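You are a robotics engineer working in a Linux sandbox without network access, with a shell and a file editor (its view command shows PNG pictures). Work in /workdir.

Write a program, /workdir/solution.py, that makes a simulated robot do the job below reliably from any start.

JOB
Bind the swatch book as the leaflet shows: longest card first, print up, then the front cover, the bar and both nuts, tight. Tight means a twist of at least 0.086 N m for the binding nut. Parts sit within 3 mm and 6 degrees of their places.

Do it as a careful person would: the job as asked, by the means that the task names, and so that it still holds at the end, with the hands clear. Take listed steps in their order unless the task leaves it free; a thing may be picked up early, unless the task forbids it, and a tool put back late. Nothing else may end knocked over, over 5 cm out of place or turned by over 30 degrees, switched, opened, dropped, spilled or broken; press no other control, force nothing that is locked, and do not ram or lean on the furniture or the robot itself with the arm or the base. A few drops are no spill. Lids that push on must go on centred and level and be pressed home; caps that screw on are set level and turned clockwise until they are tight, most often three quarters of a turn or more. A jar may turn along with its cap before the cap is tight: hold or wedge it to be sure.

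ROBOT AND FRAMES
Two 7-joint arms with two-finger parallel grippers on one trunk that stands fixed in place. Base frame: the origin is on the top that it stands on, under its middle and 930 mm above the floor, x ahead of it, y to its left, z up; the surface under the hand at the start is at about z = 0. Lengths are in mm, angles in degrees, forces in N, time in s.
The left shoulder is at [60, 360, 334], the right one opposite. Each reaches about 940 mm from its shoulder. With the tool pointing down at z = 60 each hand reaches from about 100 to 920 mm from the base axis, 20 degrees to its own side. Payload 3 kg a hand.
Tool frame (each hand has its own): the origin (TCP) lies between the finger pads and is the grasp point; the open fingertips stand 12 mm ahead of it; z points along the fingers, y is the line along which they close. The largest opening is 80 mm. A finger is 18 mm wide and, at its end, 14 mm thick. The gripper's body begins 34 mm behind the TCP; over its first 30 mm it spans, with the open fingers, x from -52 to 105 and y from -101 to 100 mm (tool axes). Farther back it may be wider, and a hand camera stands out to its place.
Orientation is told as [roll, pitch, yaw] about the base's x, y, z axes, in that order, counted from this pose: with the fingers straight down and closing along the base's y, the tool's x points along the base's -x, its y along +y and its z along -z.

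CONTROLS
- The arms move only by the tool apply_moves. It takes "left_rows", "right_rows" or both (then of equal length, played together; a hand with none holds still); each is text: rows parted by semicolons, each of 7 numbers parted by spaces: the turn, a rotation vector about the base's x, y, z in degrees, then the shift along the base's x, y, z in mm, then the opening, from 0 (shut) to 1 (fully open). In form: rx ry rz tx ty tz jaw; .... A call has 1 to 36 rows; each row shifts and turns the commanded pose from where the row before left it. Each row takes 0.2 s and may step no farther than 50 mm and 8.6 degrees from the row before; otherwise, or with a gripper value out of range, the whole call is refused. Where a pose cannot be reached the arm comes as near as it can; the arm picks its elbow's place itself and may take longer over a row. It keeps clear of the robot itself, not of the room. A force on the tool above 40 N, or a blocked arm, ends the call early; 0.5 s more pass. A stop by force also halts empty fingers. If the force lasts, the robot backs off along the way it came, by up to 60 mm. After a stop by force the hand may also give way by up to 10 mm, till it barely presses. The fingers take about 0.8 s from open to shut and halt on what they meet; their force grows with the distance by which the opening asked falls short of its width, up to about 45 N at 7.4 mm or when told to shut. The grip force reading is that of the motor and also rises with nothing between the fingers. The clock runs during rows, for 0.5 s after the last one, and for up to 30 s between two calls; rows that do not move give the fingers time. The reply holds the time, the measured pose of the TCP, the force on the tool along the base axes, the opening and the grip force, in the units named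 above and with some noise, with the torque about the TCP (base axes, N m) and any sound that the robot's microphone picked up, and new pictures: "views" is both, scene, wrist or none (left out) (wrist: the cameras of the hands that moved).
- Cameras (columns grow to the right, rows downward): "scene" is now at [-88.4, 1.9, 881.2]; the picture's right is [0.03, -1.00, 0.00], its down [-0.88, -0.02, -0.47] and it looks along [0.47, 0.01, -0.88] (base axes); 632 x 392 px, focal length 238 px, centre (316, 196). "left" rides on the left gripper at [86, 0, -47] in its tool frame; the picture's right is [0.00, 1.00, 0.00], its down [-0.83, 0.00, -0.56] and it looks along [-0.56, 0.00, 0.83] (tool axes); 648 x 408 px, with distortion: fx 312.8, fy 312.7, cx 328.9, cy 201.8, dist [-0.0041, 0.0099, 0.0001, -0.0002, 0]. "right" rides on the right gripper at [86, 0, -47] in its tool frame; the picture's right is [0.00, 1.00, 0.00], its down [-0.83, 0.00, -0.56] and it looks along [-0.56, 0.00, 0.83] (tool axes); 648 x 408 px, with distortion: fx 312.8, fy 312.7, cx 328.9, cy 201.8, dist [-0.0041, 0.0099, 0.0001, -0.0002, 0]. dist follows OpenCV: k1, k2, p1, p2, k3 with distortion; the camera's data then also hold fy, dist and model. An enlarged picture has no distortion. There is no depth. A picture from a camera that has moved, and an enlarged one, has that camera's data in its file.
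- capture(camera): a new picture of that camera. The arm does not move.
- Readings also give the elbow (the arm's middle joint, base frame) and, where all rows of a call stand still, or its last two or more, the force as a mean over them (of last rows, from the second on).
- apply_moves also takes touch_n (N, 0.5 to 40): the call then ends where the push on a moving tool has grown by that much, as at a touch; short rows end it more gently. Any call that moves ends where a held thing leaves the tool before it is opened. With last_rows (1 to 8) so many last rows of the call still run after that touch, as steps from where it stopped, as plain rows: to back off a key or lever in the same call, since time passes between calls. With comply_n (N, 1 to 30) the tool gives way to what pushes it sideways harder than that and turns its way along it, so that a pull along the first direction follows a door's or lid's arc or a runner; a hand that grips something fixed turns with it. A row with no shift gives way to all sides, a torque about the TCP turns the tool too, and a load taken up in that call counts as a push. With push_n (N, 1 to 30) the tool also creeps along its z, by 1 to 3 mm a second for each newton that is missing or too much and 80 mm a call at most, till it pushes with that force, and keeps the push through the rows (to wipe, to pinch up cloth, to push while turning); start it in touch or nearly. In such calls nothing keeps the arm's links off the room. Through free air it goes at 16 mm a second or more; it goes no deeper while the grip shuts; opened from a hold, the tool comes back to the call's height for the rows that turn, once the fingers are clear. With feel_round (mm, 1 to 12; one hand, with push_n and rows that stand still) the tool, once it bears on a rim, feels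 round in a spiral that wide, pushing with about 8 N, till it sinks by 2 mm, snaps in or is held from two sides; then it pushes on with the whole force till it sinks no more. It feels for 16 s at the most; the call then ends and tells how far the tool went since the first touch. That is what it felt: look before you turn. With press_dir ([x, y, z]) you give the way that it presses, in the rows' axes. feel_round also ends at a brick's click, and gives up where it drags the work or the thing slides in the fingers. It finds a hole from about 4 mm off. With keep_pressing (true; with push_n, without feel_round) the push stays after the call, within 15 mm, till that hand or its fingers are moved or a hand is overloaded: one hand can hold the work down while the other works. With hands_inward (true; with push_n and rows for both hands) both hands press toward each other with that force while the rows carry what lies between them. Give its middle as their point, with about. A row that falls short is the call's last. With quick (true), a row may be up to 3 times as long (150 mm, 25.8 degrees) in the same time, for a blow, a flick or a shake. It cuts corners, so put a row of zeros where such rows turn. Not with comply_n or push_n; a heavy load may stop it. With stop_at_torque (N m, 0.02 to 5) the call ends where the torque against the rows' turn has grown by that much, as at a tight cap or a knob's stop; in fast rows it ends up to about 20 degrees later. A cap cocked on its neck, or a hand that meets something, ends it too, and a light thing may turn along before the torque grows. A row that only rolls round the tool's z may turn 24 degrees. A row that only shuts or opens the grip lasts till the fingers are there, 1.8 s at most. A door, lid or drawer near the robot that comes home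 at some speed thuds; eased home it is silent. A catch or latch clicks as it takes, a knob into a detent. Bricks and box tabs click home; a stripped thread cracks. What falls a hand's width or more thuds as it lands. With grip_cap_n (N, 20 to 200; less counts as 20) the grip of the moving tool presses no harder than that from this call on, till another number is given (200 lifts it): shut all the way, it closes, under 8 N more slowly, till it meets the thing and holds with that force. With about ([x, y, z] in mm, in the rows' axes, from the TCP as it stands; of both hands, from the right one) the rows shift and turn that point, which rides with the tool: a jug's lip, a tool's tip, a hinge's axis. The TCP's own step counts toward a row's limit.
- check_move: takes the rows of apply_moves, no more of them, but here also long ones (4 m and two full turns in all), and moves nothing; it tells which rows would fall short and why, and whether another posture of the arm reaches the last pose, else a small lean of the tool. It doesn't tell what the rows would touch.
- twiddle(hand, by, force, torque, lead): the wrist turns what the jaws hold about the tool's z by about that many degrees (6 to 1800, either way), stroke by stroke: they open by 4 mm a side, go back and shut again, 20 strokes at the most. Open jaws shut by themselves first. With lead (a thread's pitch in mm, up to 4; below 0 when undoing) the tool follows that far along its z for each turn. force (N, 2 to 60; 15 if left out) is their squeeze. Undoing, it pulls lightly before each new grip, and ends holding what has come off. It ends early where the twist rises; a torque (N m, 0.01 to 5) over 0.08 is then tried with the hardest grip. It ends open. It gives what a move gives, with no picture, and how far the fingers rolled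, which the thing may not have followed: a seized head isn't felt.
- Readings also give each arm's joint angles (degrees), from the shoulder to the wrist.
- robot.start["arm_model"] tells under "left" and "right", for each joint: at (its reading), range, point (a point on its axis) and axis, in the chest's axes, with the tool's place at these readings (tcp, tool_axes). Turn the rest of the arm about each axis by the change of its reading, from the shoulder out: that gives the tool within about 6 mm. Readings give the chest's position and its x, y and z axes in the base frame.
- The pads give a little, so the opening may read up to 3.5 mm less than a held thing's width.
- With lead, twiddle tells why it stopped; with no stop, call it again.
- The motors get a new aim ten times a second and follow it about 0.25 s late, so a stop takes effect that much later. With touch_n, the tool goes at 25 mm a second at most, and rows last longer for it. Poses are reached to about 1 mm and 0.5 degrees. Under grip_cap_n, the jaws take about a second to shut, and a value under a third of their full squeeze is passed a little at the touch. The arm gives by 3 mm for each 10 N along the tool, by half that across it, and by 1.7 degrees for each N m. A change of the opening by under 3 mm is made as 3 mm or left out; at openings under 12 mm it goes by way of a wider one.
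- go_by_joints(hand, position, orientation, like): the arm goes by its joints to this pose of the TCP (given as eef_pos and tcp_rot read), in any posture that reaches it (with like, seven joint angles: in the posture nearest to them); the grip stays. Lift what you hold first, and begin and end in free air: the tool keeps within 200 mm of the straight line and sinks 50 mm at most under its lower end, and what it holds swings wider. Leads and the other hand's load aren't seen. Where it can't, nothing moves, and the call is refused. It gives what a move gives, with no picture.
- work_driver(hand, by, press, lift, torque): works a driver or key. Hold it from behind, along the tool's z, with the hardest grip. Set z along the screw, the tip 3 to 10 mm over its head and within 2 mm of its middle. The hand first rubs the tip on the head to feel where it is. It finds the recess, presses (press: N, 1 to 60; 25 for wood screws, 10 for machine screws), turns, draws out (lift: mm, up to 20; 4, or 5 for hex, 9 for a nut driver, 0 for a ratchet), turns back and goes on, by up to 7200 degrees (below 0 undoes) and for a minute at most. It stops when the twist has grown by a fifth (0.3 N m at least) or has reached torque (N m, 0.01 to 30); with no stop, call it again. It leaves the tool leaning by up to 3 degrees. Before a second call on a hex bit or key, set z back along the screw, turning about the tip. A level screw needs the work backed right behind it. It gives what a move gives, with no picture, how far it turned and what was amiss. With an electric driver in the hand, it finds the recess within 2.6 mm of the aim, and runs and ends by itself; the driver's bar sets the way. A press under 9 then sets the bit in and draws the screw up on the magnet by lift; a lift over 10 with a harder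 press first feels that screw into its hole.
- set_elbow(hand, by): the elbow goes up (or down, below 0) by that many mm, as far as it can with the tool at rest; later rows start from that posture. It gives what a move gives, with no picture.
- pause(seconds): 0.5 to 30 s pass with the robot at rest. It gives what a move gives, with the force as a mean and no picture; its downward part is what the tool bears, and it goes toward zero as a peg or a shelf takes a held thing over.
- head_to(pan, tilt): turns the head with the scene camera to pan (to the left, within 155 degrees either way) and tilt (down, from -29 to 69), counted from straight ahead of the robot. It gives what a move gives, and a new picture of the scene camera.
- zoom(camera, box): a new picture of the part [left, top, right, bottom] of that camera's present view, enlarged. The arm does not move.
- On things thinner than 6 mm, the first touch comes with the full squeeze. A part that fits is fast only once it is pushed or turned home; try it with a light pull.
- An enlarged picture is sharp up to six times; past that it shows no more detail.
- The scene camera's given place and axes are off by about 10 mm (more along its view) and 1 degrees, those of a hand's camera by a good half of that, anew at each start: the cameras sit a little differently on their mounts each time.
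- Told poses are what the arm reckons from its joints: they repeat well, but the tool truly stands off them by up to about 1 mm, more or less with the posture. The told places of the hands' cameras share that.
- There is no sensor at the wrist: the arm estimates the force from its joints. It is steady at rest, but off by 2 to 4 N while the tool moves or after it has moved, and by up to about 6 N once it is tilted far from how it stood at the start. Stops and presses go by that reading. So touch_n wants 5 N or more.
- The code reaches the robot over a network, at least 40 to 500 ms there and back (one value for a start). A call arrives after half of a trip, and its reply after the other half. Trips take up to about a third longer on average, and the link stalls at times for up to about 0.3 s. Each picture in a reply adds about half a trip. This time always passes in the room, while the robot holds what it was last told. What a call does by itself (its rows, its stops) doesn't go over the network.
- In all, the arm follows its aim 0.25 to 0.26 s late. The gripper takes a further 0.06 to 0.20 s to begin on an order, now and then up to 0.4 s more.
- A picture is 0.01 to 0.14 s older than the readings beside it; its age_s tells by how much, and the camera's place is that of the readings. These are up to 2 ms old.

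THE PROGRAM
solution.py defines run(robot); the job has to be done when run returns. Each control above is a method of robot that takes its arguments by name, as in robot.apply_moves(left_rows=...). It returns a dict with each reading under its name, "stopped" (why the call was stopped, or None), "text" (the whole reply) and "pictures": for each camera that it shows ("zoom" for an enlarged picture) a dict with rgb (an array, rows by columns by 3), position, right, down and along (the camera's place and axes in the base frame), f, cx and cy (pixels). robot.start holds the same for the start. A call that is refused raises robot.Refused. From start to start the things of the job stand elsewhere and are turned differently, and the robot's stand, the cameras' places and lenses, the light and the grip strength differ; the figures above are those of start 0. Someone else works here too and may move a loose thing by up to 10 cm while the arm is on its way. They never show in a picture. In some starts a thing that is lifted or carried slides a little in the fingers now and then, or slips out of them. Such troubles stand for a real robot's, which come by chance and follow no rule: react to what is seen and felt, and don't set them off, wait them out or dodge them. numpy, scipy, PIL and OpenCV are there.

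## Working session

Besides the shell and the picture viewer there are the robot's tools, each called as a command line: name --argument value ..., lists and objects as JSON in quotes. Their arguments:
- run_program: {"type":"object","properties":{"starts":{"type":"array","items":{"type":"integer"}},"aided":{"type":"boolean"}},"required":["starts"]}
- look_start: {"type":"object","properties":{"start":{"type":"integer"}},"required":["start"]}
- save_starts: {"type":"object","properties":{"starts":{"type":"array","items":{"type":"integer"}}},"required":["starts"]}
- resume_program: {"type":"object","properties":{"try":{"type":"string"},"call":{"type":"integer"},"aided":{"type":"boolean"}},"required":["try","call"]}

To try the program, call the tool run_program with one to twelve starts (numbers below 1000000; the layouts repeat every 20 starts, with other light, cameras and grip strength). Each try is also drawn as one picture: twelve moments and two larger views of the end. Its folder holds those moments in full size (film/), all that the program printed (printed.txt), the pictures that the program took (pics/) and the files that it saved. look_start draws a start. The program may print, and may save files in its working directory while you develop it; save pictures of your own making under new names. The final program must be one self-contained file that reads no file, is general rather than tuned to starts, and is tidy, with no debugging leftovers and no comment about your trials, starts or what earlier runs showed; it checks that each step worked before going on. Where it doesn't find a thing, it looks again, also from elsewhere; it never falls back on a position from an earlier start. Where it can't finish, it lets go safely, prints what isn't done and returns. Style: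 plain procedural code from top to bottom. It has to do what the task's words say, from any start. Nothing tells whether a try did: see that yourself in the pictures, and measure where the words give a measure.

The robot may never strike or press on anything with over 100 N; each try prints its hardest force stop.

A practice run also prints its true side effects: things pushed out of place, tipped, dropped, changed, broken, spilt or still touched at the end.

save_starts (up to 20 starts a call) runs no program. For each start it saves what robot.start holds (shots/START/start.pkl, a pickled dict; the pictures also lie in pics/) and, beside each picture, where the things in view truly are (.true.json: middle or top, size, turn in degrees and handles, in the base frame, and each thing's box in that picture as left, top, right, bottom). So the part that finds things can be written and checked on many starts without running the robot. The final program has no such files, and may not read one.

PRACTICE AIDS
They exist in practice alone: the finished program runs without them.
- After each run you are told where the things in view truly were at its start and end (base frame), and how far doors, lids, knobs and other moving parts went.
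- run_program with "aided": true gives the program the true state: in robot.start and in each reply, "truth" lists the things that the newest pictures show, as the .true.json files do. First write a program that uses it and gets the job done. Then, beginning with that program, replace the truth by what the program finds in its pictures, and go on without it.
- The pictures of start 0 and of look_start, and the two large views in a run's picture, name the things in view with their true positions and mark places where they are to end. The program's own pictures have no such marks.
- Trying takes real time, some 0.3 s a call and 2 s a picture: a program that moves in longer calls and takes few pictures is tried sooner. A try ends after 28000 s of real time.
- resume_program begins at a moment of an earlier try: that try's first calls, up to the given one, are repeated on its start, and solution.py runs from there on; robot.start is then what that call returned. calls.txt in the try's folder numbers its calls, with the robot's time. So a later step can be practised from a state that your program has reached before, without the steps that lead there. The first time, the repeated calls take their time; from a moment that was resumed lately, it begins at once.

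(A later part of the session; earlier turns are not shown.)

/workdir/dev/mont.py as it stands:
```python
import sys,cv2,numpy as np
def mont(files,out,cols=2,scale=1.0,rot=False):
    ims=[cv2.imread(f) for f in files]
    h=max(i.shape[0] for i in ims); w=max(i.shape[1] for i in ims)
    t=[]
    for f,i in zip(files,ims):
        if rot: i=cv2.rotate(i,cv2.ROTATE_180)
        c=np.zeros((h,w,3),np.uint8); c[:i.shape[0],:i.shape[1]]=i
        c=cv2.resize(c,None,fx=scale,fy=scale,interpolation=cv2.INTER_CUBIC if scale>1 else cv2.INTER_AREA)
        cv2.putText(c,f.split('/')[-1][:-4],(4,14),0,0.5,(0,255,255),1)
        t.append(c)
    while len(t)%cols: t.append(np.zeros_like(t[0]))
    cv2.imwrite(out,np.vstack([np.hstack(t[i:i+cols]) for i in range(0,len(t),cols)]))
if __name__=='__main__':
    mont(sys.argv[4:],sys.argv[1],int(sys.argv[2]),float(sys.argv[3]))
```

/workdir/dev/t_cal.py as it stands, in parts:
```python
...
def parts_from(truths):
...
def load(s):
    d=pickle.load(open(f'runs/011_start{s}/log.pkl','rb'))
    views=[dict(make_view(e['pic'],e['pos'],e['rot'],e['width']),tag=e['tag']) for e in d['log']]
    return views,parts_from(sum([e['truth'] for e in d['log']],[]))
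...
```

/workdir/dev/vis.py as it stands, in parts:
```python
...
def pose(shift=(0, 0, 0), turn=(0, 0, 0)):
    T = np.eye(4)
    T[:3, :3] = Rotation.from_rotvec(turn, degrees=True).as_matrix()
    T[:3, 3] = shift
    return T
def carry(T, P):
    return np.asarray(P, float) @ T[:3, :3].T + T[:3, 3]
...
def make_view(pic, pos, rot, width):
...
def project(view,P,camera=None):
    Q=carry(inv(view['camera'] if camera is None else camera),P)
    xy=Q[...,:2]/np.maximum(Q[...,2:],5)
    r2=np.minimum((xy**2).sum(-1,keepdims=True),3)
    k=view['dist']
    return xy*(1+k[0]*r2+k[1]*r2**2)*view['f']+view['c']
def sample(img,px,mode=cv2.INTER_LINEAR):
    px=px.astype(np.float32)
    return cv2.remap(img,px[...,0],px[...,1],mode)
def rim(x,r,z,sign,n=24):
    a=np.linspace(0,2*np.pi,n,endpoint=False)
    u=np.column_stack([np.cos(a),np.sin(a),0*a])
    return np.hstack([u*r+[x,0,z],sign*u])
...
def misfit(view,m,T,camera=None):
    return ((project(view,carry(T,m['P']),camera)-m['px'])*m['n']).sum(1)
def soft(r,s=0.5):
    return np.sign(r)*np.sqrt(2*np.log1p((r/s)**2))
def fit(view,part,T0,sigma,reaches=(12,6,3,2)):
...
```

View /tmp/m2.png

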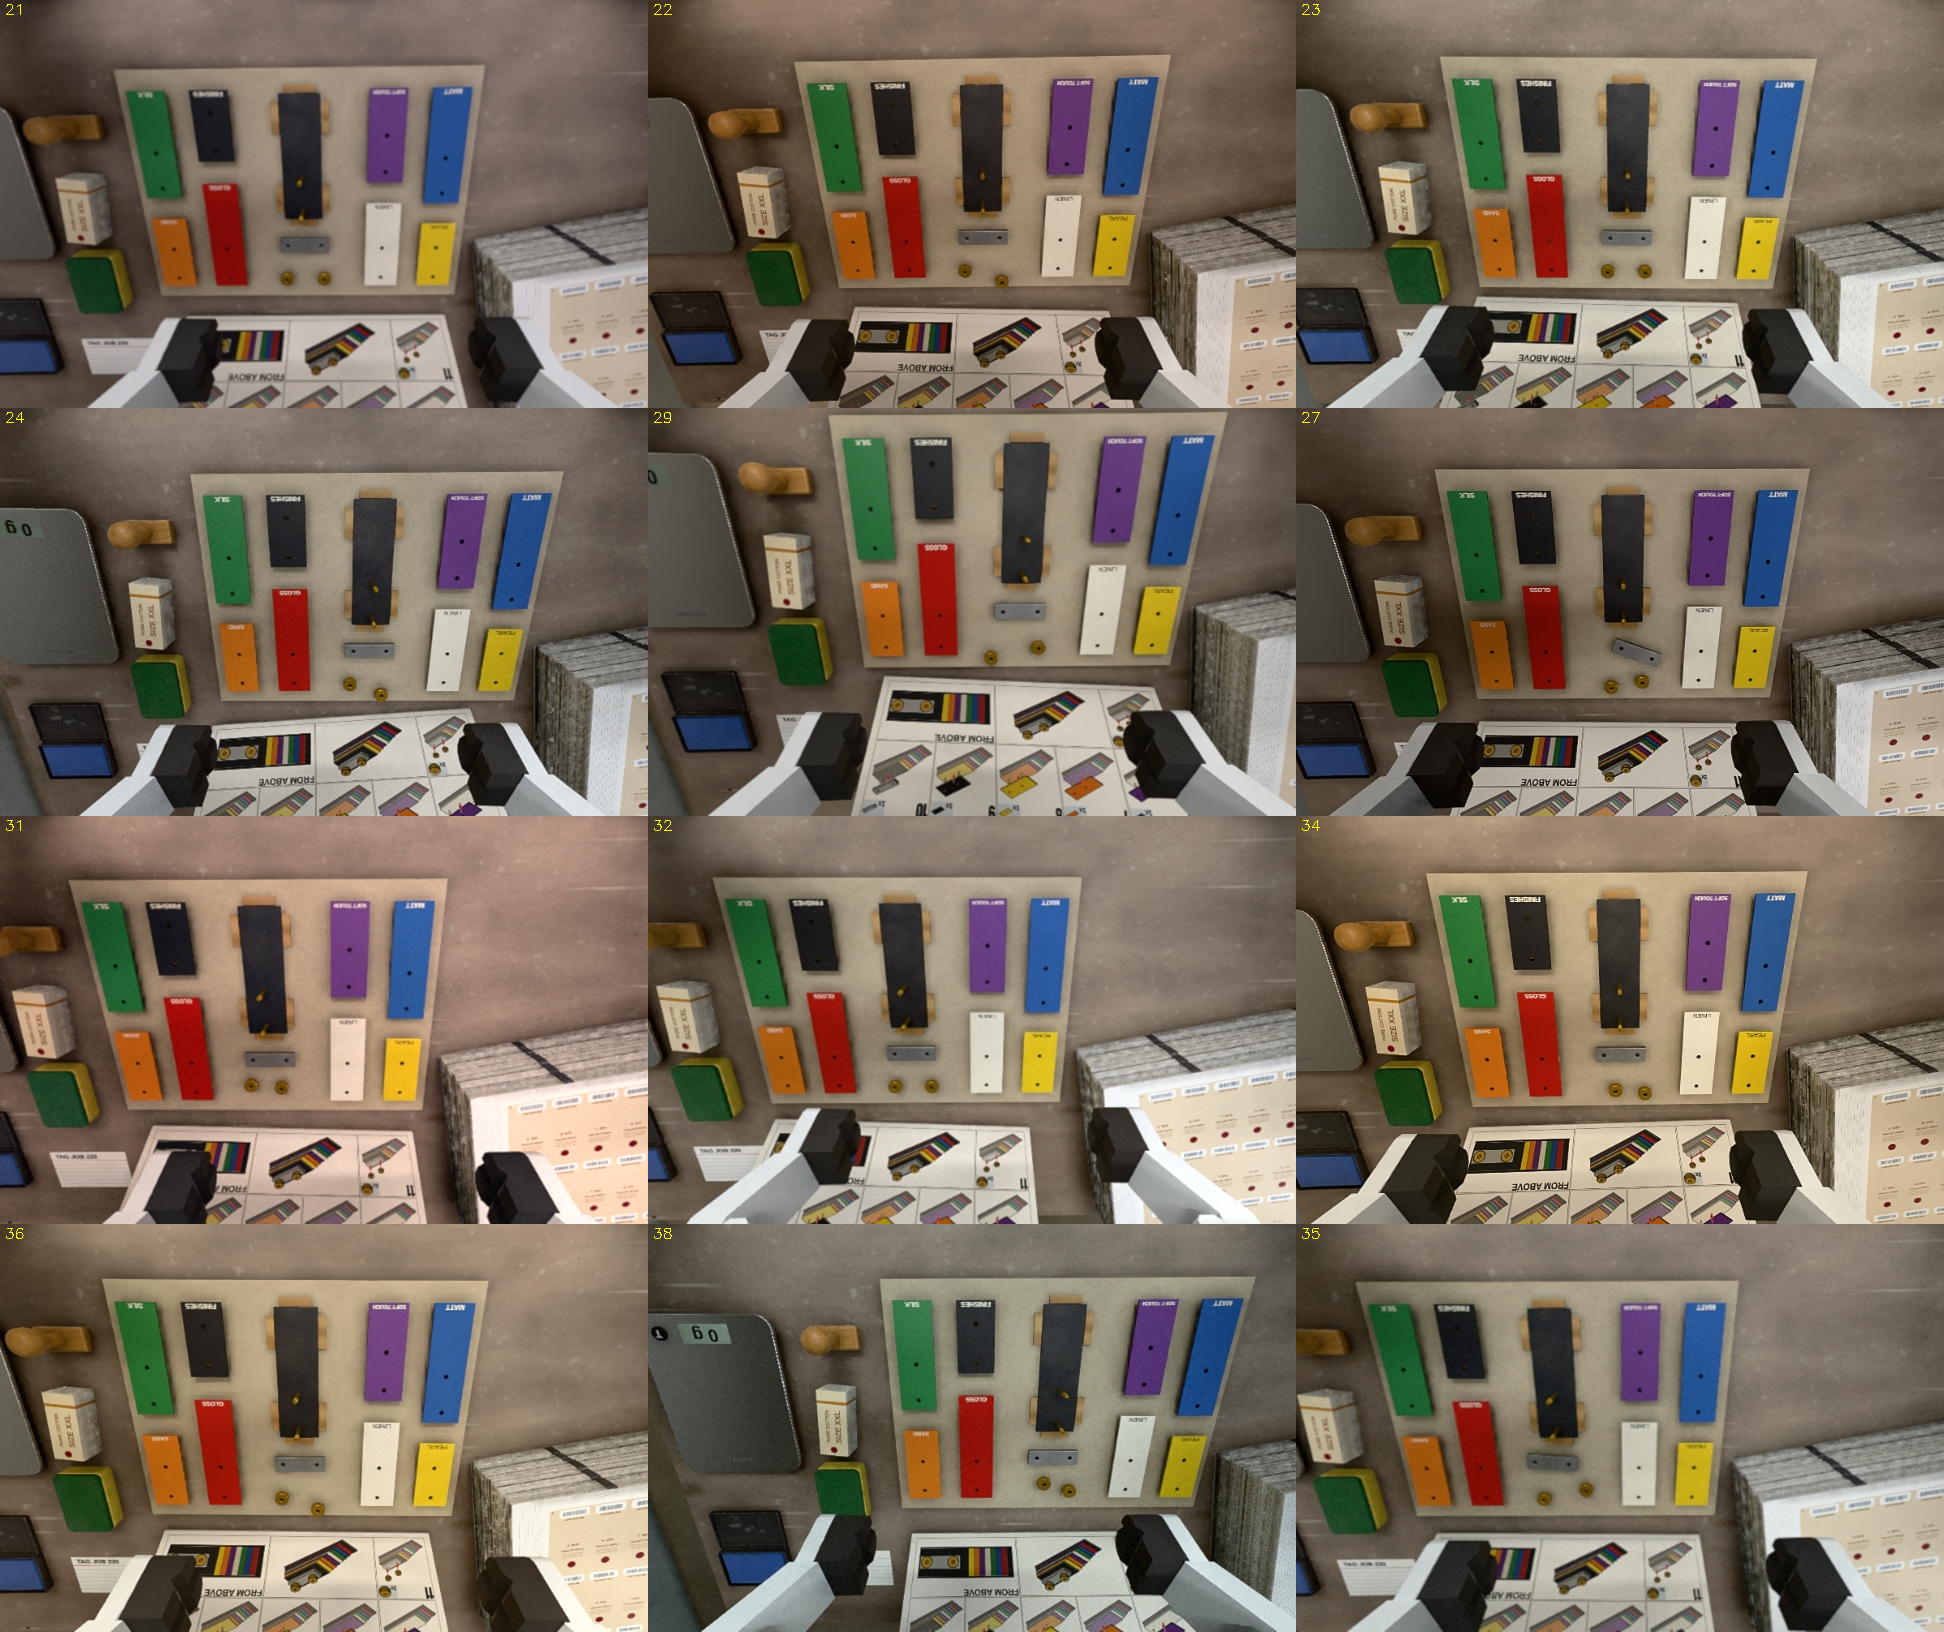

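```bash
cd /workdir; cat > dev/t_col.py <<'E'
import sys; sys.path.insert(0,'dev')
from t_cal import *
import collections
D=collections.defaultdict(list)
def med(v,P):
    px=project(v,P)[None]
    ok=sample(v['clear'],px,cv2.INTER_NEAREST)[0]>0
    return np.median(sample(v['rgb'].astype(np.float32),px)[0][ok],axis=0) if ok.sum()>10 else None
for run,ss in (('011',(0,5,7,9,15,18)),('012',(21,22,23,24,29,27,31,32,34,36,38,35))):
  for s in ss:
    d=pickle.load(open(f'runs/{run}_start{s}/log.pkl','rb'))
    views=[dict(make_view(e['pic'],e['pos'],e['rot'],e['width']),tag=e['tag']) for e in d['log']]
    tr=sum([e['truth'] for e in d['log']],[]); parts=parts_from(tr)
    # rough mount from dark/bright contrast: maximise fit of mount on colour uniformity
    M=[]
    for v in views:
        for n,p in parts.items():
            T,q,m=fit(v,p,p['pose'],[8,8,5,1,1,2],(24,12,5,2))
            if q>0.7 and len(m['P'])>30: M.append((v,n,m))
    def res(x,sc): return np.concatenate([soft(misfit(v,m,parts[n]['pose'],v['told']@pose(x[:3],x[3:])),sc) for v,n,m in M])
    x=np.zeros(6)
    for sc in (8,3,1): x=least_squares(res,x,args=(sc,),max_nfev=15).x
    print(s,x,np.median(abs(res(x,1))).round(2))
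    mount=pose(x[:3],x[3:]); pickle.dump(mount,open(f'/tmp/mount{s}.pkl','wb'))
    b=parts['back cover']['pose'][:3,3]
    for v in views:
        v['camera']=v['told']@mount
        board=med(v,np.array([[b[0]+x,b[1]+y,11] for x in range(-140,160,5) for y in(-150,-70,-55,55,70,150)]))
        D['board'].append(board)
        for n,p in parts.items():
            c=med(v,carry(p['pose'],[[x,y,0] for x in np.arange(p['tail']+14*(n!='binding bar'),p['head']-4,2) for y in np.linspace(-.35,.35,7)*p['width']]))
            if c is not None: D[n].append(np.log(c+25)-np.log(board+25))
        for t in {tuple(t['centre']) for t in tr if t['name']=='binding nut'}:
            c=med(v,rim(0,6.5,6,1)[:,:3]+t)
            if c is not None: D['nut'].append(np.log(c+25)-np.log(board+25))
        c=med(v,np.array([[b[0]+x,b[1]+y,15] for x in range(10,24,1) for y in(-33,-32,32,33)]))
        if c is not None: D['wood'].append(np.log(c+25)-np.log(board+25))
        c=med(v,np.array([[b[0]+x,b[1]+y,0] for x in range(-140,30,3) for y in(255,265)]))
        if c is not None: D['table'].append(np.log(c+25)-np.log(board+25))
D['board']=[np.log(b+25) for b in D['board']]
pickle.dump(D,open('/tmp/col.pkl','wb'))
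for n,c in D.items():
    c=np.array(c); f=np.c_[c.mean(1),c[:,0]-c[:,1],c[:,2]-c[:,:2].mean(1)]
    print(n.ljust(20),len(c),'rgb',np.round(np.exp(np.median(c,0)+(np.median(D['board'],0) if n!='board' else 0))-25),'L,rg,by  min',np.percentile(f,1,0),'med',np.median(f,0),'max',np.percentile(f,99,0))
E
export OMP_NUM_THREADS=1; time python3 dev/t_col.py
```

```text
0 [ 1.22  2.43 -0.96  0.21  0.71  0.22] 1.23
5 [-0.54 -1.37 -5.28  0.04  0.28  0.  ] 1.02
7 [ 2.55 -1.24 -4.23  0.23 -0.3  -0.37] 0.86
9 [ -0.1   -0.51 -14.89  -0.06   0.1    0.43] 1.0
15 [ 1.65 -2.89 -0.94 -0.04  0.03 -0.33] 1.1
18 [ 6.76  0.14 -8.71 -0.92 -0.31  0.25] 0.94
21 [-3.03 -0.67 -2.46  0.57 -0.49  0.48] 0.32
22 [ 2.38 -4.09 -3.25 -0.83 -0.38  0.49] 0.38
23 [ 0.49  1.26 -0.61 -0.02  0.04 -0.58] 0.34
24 [-1.08 -1.97 -4.36  0.17 -0.25  0.52] 0.36
29 [-7.    3.19  2.79 -0.38  0.25  0.33] 0.43
27 [ 5.81 -1.37 -2.39  0.05  0.36  0.22] 0.53
31 [-3.22 -5.84  2.7  -0.07 -0.4   0.09] 0.41
32 [  1.93   2.24 -10.51  -0.28   0.35   0.24] 0.41
34 [ 6.    0.64  3.53 -0.12  0.75  0.41] 0.46
36 [-1.39 -2.12  8.32  0.09  0.01 -0.25] 0.51
38 [-8.14  3.49 -4.05 -0.5   0.13  0.03] 0.41
35 [-0.51  1.09  5.67  0.15 -0.12  0.55] 0.43
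board                180 rgb [149. 137. 114.] L,rg,by  min [ 4.78  0.02 -0.28] med [ 5.06  0.08 -0.2 ] max [ 5.25  0.16 -0.14]
back cover           145 rgb [41. 40. 41.] L,rg,by  min [-1.02 -0.12  0.12] med [-0.87 -0.06  0.19] max [-0.51 -0.01  0.31]
red sample card      150 rgb [139.  15.   7.] L,rg,by  min [-1.14  0.84 -0.83] med [-0.97  1.33 -0.76] max [-0.57  1.51 -0.43]
blue sample card     94 rgb [ 35.  79. 141.] L,rg,by  min [-0.59 -0.7   0.85] med [-0.44 -0.63  0.93] max [-0.28 -0.55  0.98]
white sample card    158 rgb [212. 207. 189.] L,rg,by  min [ 0.28 -0.11  0.07] med [ 0.37 -0.05  0.1 ] max [ 0.54 -0.04  0.15]
orange sample card   107 rgb [167.  90.  14.] L,rg,by  min [-0.7   0.43 -1.23] med [-0.51  0.45 -1.14] max [-0.29  0.46 -1.08]
yellow sample card   107 rgb [196. 169.  26.] L,rg,by  min [-0.38  0.04 -1.36] med [-0.19  0.06 -1.24] max [ 0.03  0.07 -1.01]
binding bar          179 rgb [98. 97. 94.] L,rg,by  min [-0.54 -0.08  0.12] med [-0.26 -0.07  0.16] max [-0.   -0.04  0.2 ]
nut                  273 rgb [109.  80.   7.] L,rg,by  min [-0.89  0.14 -1.24] med [-0.73  0.16 -1.08] max [-0.34  0.19 -0.78]
wood                 129 rgb [125.  94.  50.] L,rg,by  min [-1.18  0.13 -0.51] med [-0.35  0.16 -0.38] max [-0.19  0.19 -0.27]
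table                76 rgb [116. 106.  99.] L,rg,by  min [-0.4  -0.25  0.02] med [-0.17  0.02  0.05] max [-0.03  0.03  0.59]
purple sample card   114 rgb [ 95.  56. 118.] L,rg,by  min [-0.43  0.3   0.52] med [-0.34  0.32  0.56] max [-0.19  0.38  0.62]
front cover          114 rgb [26. 26. 27.] L,rg,by  min [-1.39 -0.16  0.1 ] med [-1.11 -0.07  0.22] max [-0.88  0.02  0.4 ]
green sample card    85 rgb [31. 96. 45.] L,rg,by  min [-1.01 -1.02 -0.06] med [-0.71 -0.84  0.04] max [-0.52 -0.68  0.14]
real	0m26.570s
user	0m26.434s
sys	0m0.104s
```

```bash
cd /workdir; P=runs/007_start0/pics; python3 dev/mont.py /tmp/m3.png 3 1 $P/086_right.png $P/090_right.png $P/100_right.png $P/104_right.png $P/105_right.png $P/111_right.png $P/122_right.png $P/118_right.png $P/116_right.png; grep -n "views" runs/007_start0/calls.txt | cut -c1-60 | tail -14; ls runs/007_start0/pics runs/008_start0/pics | grep png | tr '\n' ' '
```

```text
000_left.png 000_right.png 000_scene.png 003_right.png 010_right.png 015_right.png 016_right.png 023_right.png 028_right.png 029_right.png 036_right.png 040_right.png 041_right.png 048_right.png 052_right.png 053_right.png 060_right.png 064_right.png 065_right.png 072_right.png 076_right.png 079_right.png 080_right.png 086_right.png 090_right.png 094_right.png 100_right.png 104_right.png 105_right.png 107_right.png 111_right.png 112_right.png 114_right.png 116_right.png 118_right.png 122_right.png 113_right.png 114_right.png 116_right.png 118_right.png 125_right.png 126_right.png 131_right.png 135_right.png 139_right.png 142_right.png 146_right.png 
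```

```bash
cd /workdir; P=runs/007_start0/pics; Q=runs/008_start0/pics; python3 dev/mont.py /tmp/m3.png 3 1 $P/076_right.png $P/079_right.png $P/086_right.png $P/090_right.png $P/100_right.png $P/104_right.png $Q/114_right.png $Q/125_right.png $Q/126_right.png; cat $P/086_right.json; echo; cat $Q/125_right.json; head -3 runs/007_start0/calls.txt | cut -c1-300
```

```text
{"position": [384.5, 6.1, 140.9], "right": [0.0011, -1.0, -0.0002], "down": [-0.9693, -0.0011, 0.2457], "along": [-0.2457, -0.0, -0.9693], "f": 312.8, "cx": 328.9, "cy": 201.8, "fy": 312.7, "dist": [-0.0041, 0.0099, 0.0001, -0.0002, 0], "model": "radial", "age_s": 0.044}
{"position": [311.4, 6.5, 122.4], "right": [0.0012, 1.0, 0.0013], "down": [0.827, -0.0017, 0.5622], "along": [0.5622, 0.0003, -0.827], "f": 312.8, "cx": 328.9, "cy": 201.8, "fy": 312.7, "dist": [-0.0041, 0.0099, 0.0001, -0.0002, 0], "model": "radial", "age_s": 0.029}1 2.0 s apply_moves
2 4.0 s apply_moves
3 5.5 s apply_moves
```

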